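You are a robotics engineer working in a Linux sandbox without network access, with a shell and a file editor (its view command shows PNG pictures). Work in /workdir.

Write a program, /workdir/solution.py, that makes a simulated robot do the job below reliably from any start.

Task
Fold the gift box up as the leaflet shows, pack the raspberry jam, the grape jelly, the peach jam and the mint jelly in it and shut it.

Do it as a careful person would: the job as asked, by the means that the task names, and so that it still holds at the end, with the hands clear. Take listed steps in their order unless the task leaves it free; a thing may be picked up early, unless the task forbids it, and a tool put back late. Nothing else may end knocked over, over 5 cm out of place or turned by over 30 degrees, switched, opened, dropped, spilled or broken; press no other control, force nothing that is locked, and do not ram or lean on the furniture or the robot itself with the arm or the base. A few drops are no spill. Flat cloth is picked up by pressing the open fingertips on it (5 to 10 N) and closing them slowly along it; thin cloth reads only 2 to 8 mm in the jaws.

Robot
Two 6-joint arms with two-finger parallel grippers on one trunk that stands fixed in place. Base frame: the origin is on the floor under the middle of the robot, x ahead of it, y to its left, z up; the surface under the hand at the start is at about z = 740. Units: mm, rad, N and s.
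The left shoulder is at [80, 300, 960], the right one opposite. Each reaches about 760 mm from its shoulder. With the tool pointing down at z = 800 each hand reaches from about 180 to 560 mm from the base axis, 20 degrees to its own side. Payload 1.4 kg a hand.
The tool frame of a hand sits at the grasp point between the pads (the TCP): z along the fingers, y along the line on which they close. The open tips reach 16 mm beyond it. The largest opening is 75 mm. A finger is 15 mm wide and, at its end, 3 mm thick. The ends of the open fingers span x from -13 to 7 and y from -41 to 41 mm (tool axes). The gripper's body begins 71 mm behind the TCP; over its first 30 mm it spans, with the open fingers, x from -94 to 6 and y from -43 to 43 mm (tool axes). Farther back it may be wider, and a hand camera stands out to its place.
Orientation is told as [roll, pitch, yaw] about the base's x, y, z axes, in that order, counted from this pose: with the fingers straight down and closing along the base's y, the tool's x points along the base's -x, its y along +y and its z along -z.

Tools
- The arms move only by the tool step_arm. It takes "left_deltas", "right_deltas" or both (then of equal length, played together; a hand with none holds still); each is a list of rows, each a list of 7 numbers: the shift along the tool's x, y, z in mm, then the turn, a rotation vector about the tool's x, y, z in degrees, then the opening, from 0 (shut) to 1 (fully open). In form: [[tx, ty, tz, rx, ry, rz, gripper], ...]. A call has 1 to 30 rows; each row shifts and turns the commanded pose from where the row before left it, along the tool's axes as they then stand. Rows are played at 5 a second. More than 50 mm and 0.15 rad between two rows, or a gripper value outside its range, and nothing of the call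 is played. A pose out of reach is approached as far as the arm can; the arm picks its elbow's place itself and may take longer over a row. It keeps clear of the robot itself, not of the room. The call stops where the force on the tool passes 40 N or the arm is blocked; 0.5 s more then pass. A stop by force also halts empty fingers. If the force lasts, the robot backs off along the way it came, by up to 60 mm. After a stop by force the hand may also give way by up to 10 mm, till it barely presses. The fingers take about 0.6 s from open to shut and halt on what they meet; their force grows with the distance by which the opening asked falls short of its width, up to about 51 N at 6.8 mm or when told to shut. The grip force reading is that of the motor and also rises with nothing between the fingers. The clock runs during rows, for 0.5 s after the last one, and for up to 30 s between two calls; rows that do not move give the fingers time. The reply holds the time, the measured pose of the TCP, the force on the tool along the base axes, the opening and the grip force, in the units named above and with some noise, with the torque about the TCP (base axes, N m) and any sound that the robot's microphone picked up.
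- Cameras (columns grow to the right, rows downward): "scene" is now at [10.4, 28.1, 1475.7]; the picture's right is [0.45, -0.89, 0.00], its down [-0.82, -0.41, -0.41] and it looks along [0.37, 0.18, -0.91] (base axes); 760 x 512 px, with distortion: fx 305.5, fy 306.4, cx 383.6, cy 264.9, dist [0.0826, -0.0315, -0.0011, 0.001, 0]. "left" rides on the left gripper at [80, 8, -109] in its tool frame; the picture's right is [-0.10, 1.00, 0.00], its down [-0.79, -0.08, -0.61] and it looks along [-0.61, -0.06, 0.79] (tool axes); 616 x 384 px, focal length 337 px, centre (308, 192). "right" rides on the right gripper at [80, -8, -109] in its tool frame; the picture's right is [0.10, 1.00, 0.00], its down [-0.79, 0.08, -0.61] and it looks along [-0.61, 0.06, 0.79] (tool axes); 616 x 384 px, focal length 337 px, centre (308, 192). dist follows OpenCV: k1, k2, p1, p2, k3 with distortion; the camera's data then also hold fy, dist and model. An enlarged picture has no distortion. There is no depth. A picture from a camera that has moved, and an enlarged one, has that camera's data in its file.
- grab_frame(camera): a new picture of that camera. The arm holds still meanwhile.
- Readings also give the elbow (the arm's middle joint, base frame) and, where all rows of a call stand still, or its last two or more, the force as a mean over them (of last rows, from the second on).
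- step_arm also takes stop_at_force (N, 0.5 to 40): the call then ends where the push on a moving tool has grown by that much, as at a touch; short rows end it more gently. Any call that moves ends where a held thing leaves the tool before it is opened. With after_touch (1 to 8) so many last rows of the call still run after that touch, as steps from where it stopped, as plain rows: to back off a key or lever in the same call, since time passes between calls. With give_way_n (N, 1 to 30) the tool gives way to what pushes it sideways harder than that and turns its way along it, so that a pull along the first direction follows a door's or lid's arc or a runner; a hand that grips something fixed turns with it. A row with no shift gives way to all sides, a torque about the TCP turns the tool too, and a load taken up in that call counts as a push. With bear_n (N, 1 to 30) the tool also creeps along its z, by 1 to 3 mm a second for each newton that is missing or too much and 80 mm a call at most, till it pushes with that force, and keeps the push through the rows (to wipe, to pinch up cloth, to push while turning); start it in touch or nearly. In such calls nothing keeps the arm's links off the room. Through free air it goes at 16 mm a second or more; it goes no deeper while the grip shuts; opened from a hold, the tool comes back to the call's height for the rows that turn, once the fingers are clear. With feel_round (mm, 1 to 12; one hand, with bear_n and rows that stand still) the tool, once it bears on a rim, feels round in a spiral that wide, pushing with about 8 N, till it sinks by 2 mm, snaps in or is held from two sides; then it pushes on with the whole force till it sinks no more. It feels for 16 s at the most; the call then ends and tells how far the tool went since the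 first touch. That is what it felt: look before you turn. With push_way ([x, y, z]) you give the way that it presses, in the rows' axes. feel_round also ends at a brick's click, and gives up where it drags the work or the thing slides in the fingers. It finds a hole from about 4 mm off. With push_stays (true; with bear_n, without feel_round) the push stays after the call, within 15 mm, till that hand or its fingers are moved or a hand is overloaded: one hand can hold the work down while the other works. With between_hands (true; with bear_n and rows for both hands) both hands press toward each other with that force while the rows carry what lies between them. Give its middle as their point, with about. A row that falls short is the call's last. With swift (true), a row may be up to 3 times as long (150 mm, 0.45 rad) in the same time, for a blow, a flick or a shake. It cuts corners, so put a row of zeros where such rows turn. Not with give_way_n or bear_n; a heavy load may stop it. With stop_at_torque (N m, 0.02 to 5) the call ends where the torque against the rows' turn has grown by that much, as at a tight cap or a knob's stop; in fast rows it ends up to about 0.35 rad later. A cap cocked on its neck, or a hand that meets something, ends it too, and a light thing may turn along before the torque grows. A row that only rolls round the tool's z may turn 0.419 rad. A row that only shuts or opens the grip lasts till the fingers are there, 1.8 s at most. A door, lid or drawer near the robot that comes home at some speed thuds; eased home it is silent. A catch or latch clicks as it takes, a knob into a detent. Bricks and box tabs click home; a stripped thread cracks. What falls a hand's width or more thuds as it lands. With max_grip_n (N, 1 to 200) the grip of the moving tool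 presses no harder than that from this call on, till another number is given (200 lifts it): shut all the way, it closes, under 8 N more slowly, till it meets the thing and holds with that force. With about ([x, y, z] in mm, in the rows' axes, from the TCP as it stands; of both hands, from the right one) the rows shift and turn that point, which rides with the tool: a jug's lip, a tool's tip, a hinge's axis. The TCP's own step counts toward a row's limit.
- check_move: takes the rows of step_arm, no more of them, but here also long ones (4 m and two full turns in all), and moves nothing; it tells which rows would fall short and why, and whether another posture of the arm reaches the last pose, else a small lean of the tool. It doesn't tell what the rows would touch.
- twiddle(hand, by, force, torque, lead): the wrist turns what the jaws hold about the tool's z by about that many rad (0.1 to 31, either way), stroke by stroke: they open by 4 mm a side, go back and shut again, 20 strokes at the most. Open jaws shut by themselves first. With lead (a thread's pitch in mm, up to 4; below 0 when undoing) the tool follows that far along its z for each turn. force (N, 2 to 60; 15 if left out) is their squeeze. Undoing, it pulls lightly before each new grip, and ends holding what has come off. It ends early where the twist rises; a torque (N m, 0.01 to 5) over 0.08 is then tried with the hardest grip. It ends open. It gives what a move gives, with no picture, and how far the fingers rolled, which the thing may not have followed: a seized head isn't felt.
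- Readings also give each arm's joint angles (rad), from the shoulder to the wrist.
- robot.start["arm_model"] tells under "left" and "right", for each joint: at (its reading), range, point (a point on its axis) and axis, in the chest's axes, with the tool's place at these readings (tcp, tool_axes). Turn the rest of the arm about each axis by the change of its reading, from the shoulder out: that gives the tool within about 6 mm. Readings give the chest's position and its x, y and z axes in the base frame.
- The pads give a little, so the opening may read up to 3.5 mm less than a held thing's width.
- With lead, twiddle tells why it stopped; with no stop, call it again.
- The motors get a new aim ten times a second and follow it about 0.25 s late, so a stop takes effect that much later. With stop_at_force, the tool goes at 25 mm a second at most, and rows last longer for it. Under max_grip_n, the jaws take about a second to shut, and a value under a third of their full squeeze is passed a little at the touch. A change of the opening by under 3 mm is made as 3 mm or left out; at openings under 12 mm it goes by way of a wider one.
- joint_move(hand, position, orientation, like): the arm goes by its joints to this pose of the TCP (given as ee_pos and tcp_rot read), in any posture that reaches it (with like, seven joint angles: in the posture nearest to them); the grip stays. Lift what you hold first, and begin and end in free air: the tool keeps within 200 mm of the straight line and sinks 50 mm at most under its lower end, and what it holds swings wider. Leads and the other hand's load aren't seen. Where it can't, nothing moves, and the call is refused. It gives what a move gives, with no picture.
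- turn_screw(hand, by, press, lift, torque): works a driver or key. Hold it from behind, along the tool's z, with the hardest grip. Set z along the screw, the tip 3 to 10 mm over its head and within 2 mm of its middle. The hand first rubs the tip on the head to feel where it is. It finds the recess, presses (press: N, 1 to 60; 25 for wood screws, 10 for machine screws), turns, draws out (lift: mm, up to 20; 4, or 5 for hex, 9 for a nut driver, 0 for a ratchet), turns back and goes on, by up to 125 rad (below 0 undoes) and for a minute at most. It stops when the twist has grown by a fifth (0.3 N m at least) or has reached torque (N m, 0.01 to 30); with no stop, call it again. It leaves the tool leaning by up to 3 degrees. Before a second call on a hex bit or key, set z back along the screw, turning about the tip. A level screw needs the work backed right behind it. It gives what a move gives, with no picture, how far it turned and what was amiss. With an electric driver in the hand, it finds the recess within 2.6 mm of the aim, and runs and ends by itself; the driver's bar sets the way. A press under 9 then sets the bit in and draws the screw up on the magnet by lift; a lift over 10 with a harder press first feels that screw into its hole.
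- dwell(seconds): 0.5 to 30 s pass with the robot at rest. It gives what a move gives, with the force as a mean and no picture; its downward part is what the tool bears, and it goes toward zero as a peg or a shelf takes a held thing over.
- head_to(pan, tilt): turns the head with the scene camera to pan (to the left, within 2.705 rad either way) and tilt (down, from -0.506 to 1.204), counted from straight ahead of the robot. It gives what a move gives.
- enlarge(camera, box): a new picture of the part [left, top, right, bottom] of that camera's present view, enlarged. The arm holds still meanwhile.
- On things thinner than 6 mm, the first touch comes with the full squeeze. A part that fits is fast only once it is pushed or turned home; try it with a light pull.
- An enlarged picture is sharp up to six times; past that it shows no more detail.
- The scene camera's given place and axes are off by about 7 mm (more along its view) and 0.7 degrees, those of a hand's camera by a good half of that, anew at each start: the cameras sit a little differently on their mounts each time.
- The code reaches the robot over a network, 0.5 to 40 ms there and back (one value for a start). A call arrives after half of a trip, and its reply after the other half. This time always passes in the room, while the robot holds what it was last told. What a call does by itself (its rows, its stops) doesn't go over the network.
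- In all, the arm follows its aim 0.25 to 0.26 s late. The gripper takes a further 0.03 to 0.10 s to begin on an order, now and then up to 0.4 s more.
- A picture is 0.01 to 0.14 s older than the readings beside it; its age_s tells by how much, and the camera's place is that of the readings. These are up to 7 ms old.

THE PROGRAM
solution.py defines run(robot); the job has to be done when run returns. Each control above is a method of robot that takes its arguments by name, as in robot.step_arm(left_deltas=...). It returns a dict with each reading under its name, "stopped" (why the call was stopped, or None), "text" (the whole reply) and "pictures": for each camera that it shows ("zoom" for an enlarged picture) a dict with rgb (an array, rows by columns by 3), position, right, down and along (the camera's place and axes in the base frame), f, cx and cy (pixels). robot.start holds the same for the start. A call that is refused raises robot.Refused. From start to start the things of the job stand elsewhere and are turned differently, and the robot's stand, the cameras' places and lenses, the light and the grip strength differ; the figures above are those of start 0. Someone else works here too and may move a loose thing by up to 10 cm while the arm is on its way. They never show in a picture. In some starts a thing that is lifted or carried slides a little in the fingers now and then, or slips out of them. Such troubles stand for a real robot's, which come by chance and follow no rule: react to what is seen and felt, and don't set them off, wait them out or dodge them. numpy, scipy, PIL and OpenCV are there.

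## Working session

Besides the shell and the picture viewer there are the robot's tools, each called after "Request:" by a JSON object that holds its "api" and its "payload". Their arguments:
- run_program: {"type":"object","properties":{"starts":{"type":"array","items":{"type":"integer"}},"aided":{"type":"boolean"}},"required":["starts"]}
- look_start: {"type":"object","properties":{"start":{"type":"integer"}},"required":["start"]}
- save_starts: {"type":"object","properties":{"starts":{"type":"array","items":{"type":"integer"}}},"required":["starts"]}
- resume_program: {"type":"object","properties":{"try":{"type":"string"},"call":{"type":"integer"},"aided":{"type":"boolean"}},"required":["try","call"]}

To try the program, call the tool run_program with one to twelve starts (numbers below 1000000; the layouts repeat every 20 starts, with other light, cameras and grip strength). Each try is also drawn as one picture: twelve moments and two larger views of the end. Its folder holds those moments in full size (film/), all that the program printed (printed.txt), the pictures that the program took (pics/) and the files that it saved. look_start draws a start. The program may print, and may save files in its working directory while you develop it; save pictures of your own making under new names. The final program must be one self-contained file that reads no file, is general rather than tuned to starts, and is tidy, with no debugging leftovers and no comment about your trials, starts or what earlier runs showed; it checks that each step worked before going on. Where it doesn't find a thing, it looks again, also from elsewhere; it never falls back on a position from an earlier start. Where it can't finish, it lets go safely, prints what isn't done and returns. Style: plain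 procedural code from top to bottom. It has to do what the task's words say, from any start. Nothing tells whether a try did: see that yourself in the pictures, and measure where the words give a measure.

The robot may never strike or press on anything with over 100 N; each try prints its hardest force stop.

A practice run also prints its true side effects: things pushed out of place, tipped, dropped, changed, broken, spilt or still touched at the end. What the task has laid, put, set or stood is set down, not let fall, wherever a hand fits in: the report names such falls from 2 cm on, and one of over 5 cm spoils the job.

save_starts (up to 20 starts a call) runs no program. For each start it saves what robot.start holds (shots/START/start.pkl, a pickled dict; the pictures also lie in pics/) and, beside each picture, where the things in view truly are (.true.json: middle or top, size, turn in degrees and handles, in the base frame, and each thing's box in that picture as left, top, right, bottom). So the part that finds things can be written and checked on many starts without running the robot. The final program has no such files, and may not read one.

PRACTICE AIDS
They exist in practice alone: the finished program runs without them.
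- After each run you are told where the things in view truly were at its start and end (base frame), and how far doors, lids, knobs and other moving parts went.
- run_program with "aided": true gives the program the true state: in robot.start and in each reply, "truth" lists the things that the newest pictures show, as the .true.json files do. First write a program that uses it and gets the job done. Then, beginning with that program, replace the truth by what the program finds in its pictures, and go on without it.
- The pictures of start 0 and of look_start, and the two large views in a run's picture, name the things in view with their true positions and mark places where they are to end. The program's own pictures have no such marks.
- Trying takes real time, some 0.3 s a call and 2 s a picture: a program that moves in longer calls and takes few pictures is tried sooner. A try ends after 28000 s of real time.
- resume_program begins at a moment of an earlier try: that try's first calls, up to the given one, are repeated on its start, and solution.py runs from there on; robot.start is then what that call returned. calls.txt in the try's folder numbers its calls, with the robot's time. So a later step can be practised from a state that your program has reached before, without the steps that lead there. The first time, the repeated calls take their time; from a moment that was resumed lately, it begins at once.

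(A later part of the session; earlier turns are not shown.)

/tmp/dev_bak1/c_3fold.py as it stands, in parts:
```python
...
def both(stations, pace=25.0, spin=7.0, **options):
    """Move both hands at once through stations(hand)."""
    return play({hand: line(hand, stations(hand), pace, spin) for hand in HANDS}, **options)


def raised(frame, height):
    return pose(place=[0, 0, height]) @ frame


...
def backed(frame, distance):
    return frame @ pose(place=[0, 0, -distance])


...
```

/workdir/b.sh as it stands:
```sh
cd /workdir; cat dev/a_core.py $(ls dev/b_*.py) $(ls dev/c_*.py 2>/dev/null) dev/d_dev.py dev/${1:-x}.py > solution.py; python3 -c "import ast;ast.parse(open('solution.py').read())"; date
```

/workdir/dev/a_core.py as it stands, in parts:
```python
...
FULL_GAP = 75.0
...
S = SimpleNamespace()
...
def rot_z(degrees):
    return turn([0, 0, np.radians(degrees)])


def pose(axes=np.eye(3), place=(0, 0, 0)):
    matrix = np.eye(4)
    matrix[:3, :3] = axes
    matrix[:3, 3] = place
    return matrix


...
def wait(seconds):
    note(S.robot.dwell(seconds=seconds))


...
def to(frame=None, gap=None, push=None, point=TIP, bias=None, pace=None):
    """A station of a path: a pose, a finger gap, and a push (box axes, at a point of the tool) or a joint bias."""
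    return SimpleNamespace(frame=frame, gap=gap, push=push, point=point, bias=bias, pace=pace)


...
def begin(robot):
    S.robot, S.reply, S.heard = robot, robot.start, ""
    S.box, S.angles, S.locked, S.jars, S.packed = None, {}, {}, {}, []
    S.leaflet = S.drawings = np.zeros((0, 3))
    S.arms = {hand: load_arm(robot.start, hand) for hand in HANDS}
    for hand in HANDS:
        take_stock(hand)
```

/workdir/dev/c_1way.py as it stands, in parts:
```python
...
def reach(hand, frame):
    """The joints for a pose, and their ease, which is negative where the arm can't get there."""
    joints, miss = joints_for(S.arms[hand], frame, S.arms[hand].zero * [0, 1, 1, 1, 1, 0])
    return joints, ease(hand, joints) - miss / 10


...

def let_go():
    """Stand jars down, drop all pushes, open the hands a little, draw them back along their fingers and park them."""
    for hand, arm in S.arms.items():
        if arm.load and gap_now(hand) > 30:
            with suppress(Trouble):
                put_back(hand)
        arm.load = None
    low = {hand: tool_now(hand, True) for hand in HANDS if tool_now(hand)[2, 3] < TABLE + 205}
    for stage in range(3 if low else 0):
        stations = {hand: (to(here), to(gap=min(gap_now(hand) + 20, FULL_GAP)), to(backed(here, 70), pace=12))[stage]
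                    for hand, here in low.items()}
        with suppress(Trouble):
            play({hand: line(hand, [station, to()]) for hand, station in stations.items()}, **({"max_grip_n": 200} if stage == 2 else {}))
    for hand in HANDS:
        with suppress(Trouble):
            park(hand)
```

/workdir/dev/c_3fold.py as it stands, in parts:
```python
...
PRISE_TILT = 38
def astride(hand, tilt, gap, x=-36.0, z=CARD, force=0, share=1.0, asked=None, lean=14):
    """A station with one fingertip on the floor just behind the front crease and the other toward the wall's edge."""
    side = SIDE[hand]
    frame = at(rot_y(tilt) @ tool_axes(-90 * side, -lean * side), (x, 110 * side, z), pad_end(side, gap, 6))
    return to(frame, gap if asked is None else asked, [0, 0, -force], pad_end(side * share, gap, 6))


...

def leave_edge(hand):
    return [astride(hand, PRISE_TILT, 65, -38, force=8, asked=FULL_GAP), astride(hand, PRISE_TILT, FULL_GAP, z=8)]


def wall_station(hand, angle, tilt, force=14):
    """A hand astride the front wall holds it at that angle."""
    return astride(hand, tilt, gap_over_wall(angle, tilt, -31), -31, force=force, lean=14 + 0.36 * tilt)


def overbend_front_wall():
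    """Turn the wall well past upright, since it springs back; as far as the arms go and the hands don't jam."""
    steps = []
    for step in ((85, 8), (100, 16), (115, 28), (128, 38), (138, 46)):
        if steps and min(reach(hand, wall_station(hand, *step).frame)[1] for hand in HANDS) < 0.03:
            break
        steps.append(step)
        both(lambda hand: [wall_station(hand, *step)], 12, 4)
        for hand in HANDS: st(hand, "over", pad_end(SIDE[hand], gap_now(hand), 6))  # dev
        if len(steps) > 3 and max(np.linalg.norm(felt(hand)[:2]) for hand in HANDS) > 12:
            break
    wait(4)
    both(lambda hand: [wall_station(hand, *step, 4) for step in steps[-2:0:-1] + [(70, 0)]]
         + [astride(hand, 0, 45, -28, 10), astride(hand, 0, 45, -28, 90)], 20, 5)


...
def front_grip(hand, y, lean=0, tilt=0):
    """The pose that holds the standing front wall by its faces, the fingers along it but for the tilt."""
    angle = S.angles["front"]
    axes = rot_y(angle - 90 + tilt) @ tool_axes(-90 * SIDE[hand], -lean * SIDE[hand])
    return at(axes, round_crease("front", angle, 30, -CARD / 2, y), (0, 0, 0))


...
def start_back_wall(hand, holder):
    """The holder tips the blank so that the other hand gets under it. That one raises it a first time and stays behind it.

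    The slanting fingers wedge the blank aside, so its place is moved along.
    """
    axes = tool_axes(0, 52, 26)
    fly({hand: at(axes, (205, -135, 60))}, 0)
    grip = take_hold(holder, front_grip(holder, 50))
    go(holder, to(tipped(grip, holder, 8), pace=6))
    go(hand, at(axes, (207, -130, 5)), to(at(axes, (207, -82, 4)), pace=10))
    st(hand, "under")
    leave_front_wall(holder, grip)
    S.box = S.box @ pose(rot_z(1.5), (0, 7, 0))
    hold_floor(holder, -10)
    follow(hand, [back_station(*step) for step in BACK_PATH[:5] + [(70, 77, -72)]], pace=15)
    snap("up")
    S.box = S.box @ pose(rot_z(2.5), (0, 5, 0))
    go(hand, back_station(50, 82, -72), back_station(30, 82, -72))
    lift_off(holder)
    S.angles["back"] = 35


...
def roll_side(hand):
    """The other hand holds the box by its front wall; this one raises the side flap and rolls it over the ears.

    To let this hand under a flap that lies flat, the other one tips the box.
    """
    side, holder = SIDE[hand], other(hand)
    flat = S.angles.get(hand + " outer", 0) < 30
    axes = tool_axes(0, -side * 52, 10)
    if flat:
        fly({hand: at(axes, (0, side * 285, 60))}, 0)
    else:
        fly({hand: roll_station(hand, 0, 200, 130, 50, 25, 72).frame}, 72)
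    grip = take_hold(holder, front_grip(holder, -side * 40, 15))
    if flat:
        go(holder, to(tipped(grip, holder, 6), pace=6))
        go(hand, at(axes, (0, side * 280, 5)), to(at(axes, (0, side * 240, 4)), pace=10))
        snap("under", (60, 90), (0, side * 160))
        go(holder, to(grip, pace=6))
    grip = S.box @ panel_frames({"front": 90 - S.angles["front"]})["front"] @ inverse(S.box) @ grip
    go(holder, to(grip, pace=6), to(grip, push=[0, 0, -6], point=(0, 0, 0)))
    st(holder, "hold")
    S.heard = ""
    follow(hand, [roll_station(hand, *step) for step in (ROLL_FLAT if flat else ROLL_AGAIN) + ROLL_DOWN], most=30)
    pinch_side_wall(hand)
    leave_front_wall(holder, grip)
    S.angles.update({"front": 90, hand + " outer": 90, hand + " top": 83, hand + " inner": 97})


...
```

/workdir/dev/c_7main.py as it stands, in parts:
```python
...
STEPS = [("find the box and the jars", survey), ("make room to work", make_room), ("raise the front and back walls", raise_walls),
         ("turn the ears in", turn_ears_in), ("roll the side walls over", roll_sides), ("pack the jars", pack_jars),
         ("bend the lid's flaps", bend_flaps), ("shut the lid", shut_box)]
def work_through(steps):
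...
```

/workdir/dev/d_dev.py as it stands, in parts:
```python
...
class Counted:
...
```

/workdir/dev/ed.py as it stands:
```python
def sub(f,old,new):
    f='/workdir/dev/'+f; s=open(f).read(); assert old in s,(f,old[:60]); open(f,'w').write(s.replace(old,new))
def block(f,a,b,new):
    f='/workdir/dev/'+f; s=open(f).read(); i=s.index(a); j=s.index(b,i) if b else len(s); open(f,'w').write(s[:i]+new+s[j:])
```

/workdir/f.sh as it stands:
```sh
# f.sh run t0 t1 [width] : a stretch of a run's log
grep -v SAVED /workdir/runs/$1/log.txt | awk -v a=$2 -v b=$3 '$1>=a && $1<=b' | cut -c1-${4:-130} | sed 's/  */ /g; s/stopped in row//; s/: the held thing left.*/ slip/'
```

```bash
cd /workdir && python3 - <<'E'
exec(open('dev/ed.py').read())
sub('c_3fold.py','pose(rot_z(1.5), (0, 7, 0))','pose(rot_z(1), (0, 4, 0))')
sub('c_3fold.py','pose(rot_z(2.5), (0, 5, 0))','pose(rot_z(3), (0, 8, 0))')
sub('c_3fold.py','front_grip(holder, -side * 40, 15)','front_grip(holder, -side * 54, 20)')
E
sh f.sh 059_start43 725 800 130; echo; sh f.sh 059_start52 700 735 130 | tail -n 14; echo; sh f.sh 059_start56 775 860 130
```

```text
 729.1 LOOK 397,23,0 true 404,10,0 lid=-3 RT=83(94) front=90 back=90
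 729.1 packed {'g': '9,35', 'p': '11,-15', 'r': '12,78', 'm': '15,-68'}
 729.1 jars {}
 729.1 ===== bend the left wing 0
 737.2 tuck held r 44,-19,182 e -2,-1,3 F 1,0,15 g2 
 742.2 wing TRUTH ([404.0, 10.0, 741.0], -90.0, 0) 
 743.3 f l 51,153,108 e -1,0,1 F 3,1,0 g68 
 744.2 f l 39,153,109 e -7,0,0 F 4,0,0 g75 LW=16 
 745.1 f l 19,145,108 e -3,0,1 F 3,1,0 g75 LW=45 
 746.1 f l -1,129,107 e 4,0,2 F 2,3,-1 g75 LW=77 
 747.3 f l -3,111,109 e 3,-1,0 F -3,1,1 g75 LW=100 
 748.2 f l 1,95,109 e 2,-1,0 F -2,0,0 g59 LW=122 
 749.5 f l 5,88,110 e 1,1,-1 F 0,2,0 g39 LW=130 
 750.2 f l 13,81,109 e 1,0,0 F -2,0,0 g30 LW=145 
 751.5 f l 19,75,109 e 0,1,0 F 0,1,1 g24 LW=154 
 752.2 f l 22,74,108 e 1,0,1 F -2,1,-1 g19 LW=161 
 764.1 LOOK 397,23,0 true 403,11,0 lid=-3 LW=78(77) RT=83(94) front=90 back=90
 764.1 ===== bend the left wing 1
 772.6 tuck held r 43,-18,184 e -1,-2,1 F -1,-2,12 g2 LW=77 
 776.7 wing TRUTH ([403.0, 11.0, 741.0], -90.0, 0) 
 777.7 f l 50,154,110 e 0,-1,-1 F 0,0,0 g68 
 778.7 f l 33,153,108 e -1,0,1 F 3,2,-1 g75 
 779.6 f l 18,146,109 e -2,-1,0 F 3,1,0 g75 
 780.6 f l 2,129,108 e 1,0,1 F 1,0,-1 g75 
 781.5 f l 1,109,108 e -1,0,1 F 2,1,-1 g75 LW=103 
 782.5 f l 5,94,109 e -1,0,0 F 0,0,0 g60 LW=123 
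 783.7 f l 6,89,110 e 1,0,-1 F 0,0,0 g39 LW=129 
 784.5 f l 11,83,109 e 2,-2,0 F -3,1,1 g30 LW=143 
 785.7 f l 17,76,109 e 2,0,0 F -1,0,1 g24 LW=154 
 786.5 f l 23,74,108 e 0,0,1 F -2,1,0 g19 LW=163 
 797.9 LOOK 396,23,0 true 403,10,0 lid=-1 LW=98(97) RT=83(94) front=90 back=90
 797.9 ===== bend the right wing 0

 708.8 tuck held r 45,-22,188 e -3,2,-4 F 1,1,15 g2 
 712.9 wing TRUTH ([404.0, 5.0, 741.0], -92.0, 0) 
 713.9 f l 51,153,108 e -1,0,1 F 1,1,-1 g68 
 714.8 f l 40,153,109 e -7,0,0 F 4,0,0 g75 LW=16 
 715.8 f l 18,147,108 e -2,-1,1 F 3,2,0 g75 LW=45 
 716.7 f l 0,131,107 e 3,-2,2 F 2,2,0 g75 LW=74 
 717.7 f l -2,110,109 e 2,0,0 F 1,2,0 g75 LW=100 
 718.6 f l 3,94,109 e 0,0,0 F 1,1,0 g59 LW=121 
 719.9 f l 7,89,108 e 0,0,1 F 0,1,-1 g39 LW=129 
 721.1 f l 13,81,108 e 0,0,1 F 0,1,0 g30 back=90 LW=143 
 722.4 f l 20,77,109 e -1,0,0 F -1,1,0 g24 LW=155 
 723.1 f l 22,74,109 e 2,0,0 F -2,1,-1 g20 LW=159 
 734.1 LOOK 392,11,-1 true 404,5,-2 lid=-2 LW=79(78) LT=83(93) LI=97(86) RT=83(94) front=90 back=90
 734.1 ===== bend the left wing 1

 775.6 lid TRUTH ([404.0, -1.0, 741.0], -90.0, 0) lid=-1 tuck=62
 776.8 f l -7,8,155 e -2,2,1 F 2,-2,2 g74 lid=3 tuck=82 
 777.7 f l -11,11,139 e 3,-1,-1 F -3,1,2 g74 tuck=98 
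 778.9 f l -2,10,129 e 1,0,-1 F 0,0,3 g52 tuck=115 
 780.2 f l 6,9,127 e -2,1,-1 F 1,0,4 g35 tuck=123 
 780.9 f l 1,9,124 e -4,1,-3 F 1,0,4 g35 lid=6 
 781.6 f l -2,8,120 e -4,2,-1 F 1,1,4 g35 lid=9 tuck=126 
 782.8 f l -4,7,117 e -7,3,-3 F 1,1,6 g32 lid=12 tuck=128 
 784.2 STOP  1 (left hand) slip
 785.0 f l -7,6,114 e -9,4,-6 F 3,-2,6 g32 lid=18 
 786.1 STOP  1 (left hand) slip
 787.5 f l -14,6,106 e -7,4,-6 F 2,0,7 g30 lid=27 
 788.2 f l -19,5,98 e -5,5,-5 F 1,-1,7 g30 lid=37 
 788.9 f l -25,5,90 e -2,5,-3 F 2,-2,6 g31 lid=47 tuck=124 
 789.6 f l -28,6,84 e -1,4,-3 F 2,-2,5 g30 lid=54 tuck=122 
 790.4 f l -29,7,78 e -1,3,-3 F 0,-1,7 g30 lid=59 
 792.0 STOP  2 (left hand) slip
 792.7 home l -20,13,84 e 9,-3,7 F 2,-2,2 g30 lid=74 tuck=103 
 793.7 home l -22,14,77 e 8,-4,8 F 1,0,4 g30 lid=81 tuck=98 
 794.9 home l -23,16,71 e 8,-6,8 F 0,0,4 g33 lid=87 tuck=93 
 796.3 home l -24,15,67 e 8,-5,6 F 1,1,10 g39 lid=92 tuck=88 
 797.0 home l -23,14,66 e 6,-4,2 F 2,2,19 g39 
 805.2 LOOK 392,-6,1 true 399,1,1 lid=91 tuck=90 LT=83(92) LI=97(88) RT=83(92) RI=97(88) front=90 back=90
 810.6 LOOK 392,-6,1 true 399,1,1 lid=86(91) tuck=83(88) LT=83(92) LI=97(88) front=90(89) back=90(91)
 814.6 ===== shut the lid 1
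 819.4 home l -27,21,67 e 11,-11,6 F 2,0,7 g38 
 820.6 home l -29,21,66 e 13,-11,2 F 0,3,18 g41 
 829.0 LOOK 391,-7,0 true 399,1,1 lid=45 tuck=36 LT=83(92) LI=97(88) RT=83(92) RI=97(88) front=90 back=90
 833.8 LOOK 391,-7,0 true 399,1,1 lid=126(91) tuck=103(88) LT=83(92) LI=97(88) front=90(89) back=90(91)
```

```bash
cd /workdir && python3 - <<'E'
exec(open('dev/ed.py').read())
sub('c_3fold.py','''            break
    wait(4)
    both(lambda hand: [wall_station''','''            break
    both(lambda hand: [wall_station(hand, *steps[-1], 4)])
    wait(3.5)
    both(lambda hand: [wall_station''')
sub('c_3fold.py','''def leave_edge(hand):
    return [astride(hand, PRISE_TILT, 65, -38, force=8, asked=FULL_GAP), astride(hand, PRISE_TILT, FULL_GAP, z=8)]
''','''def leave_edge(hand):
    """Stations that ease the push before the fingers open, since that drives the lower one into the floor."""
    arm = S.arms[hand]
    return [to(bias=0.3 * arm.bias), to(bias=0.3 * arm.bias), astride(hand, PRISE_TILT, 65, -38, force=6, asked=FULL_GAP),
            astride(hand, PRISE_TILT, FULL_GAP, z=8)]
''')
sub('c_1way.py','''def let_go():''','''def way_out(hand, here):
    """A pose back along the fingers or, where the arm can't get there, more upward."""
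    ways = [raised(backed(here, back), up) for back, up in ((70, 0), (45, 25), (20, 50), (0, 60))]
    return max(ways, key=lambda frame: min(reach(hand, frame)[1], 0))


def let_go():''')
sub('c_1way.py','to(backed(here, 70), pace=12))[stage]','to(way_out(hand, here), pace=12))[stage]')
E
cat > dev/x.py <<'E'
def run(robot):
    begin(Counted(robot))
    work_through(STEPS)
E
sh b.sh
```

```text
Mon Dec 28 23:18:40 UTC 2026
```

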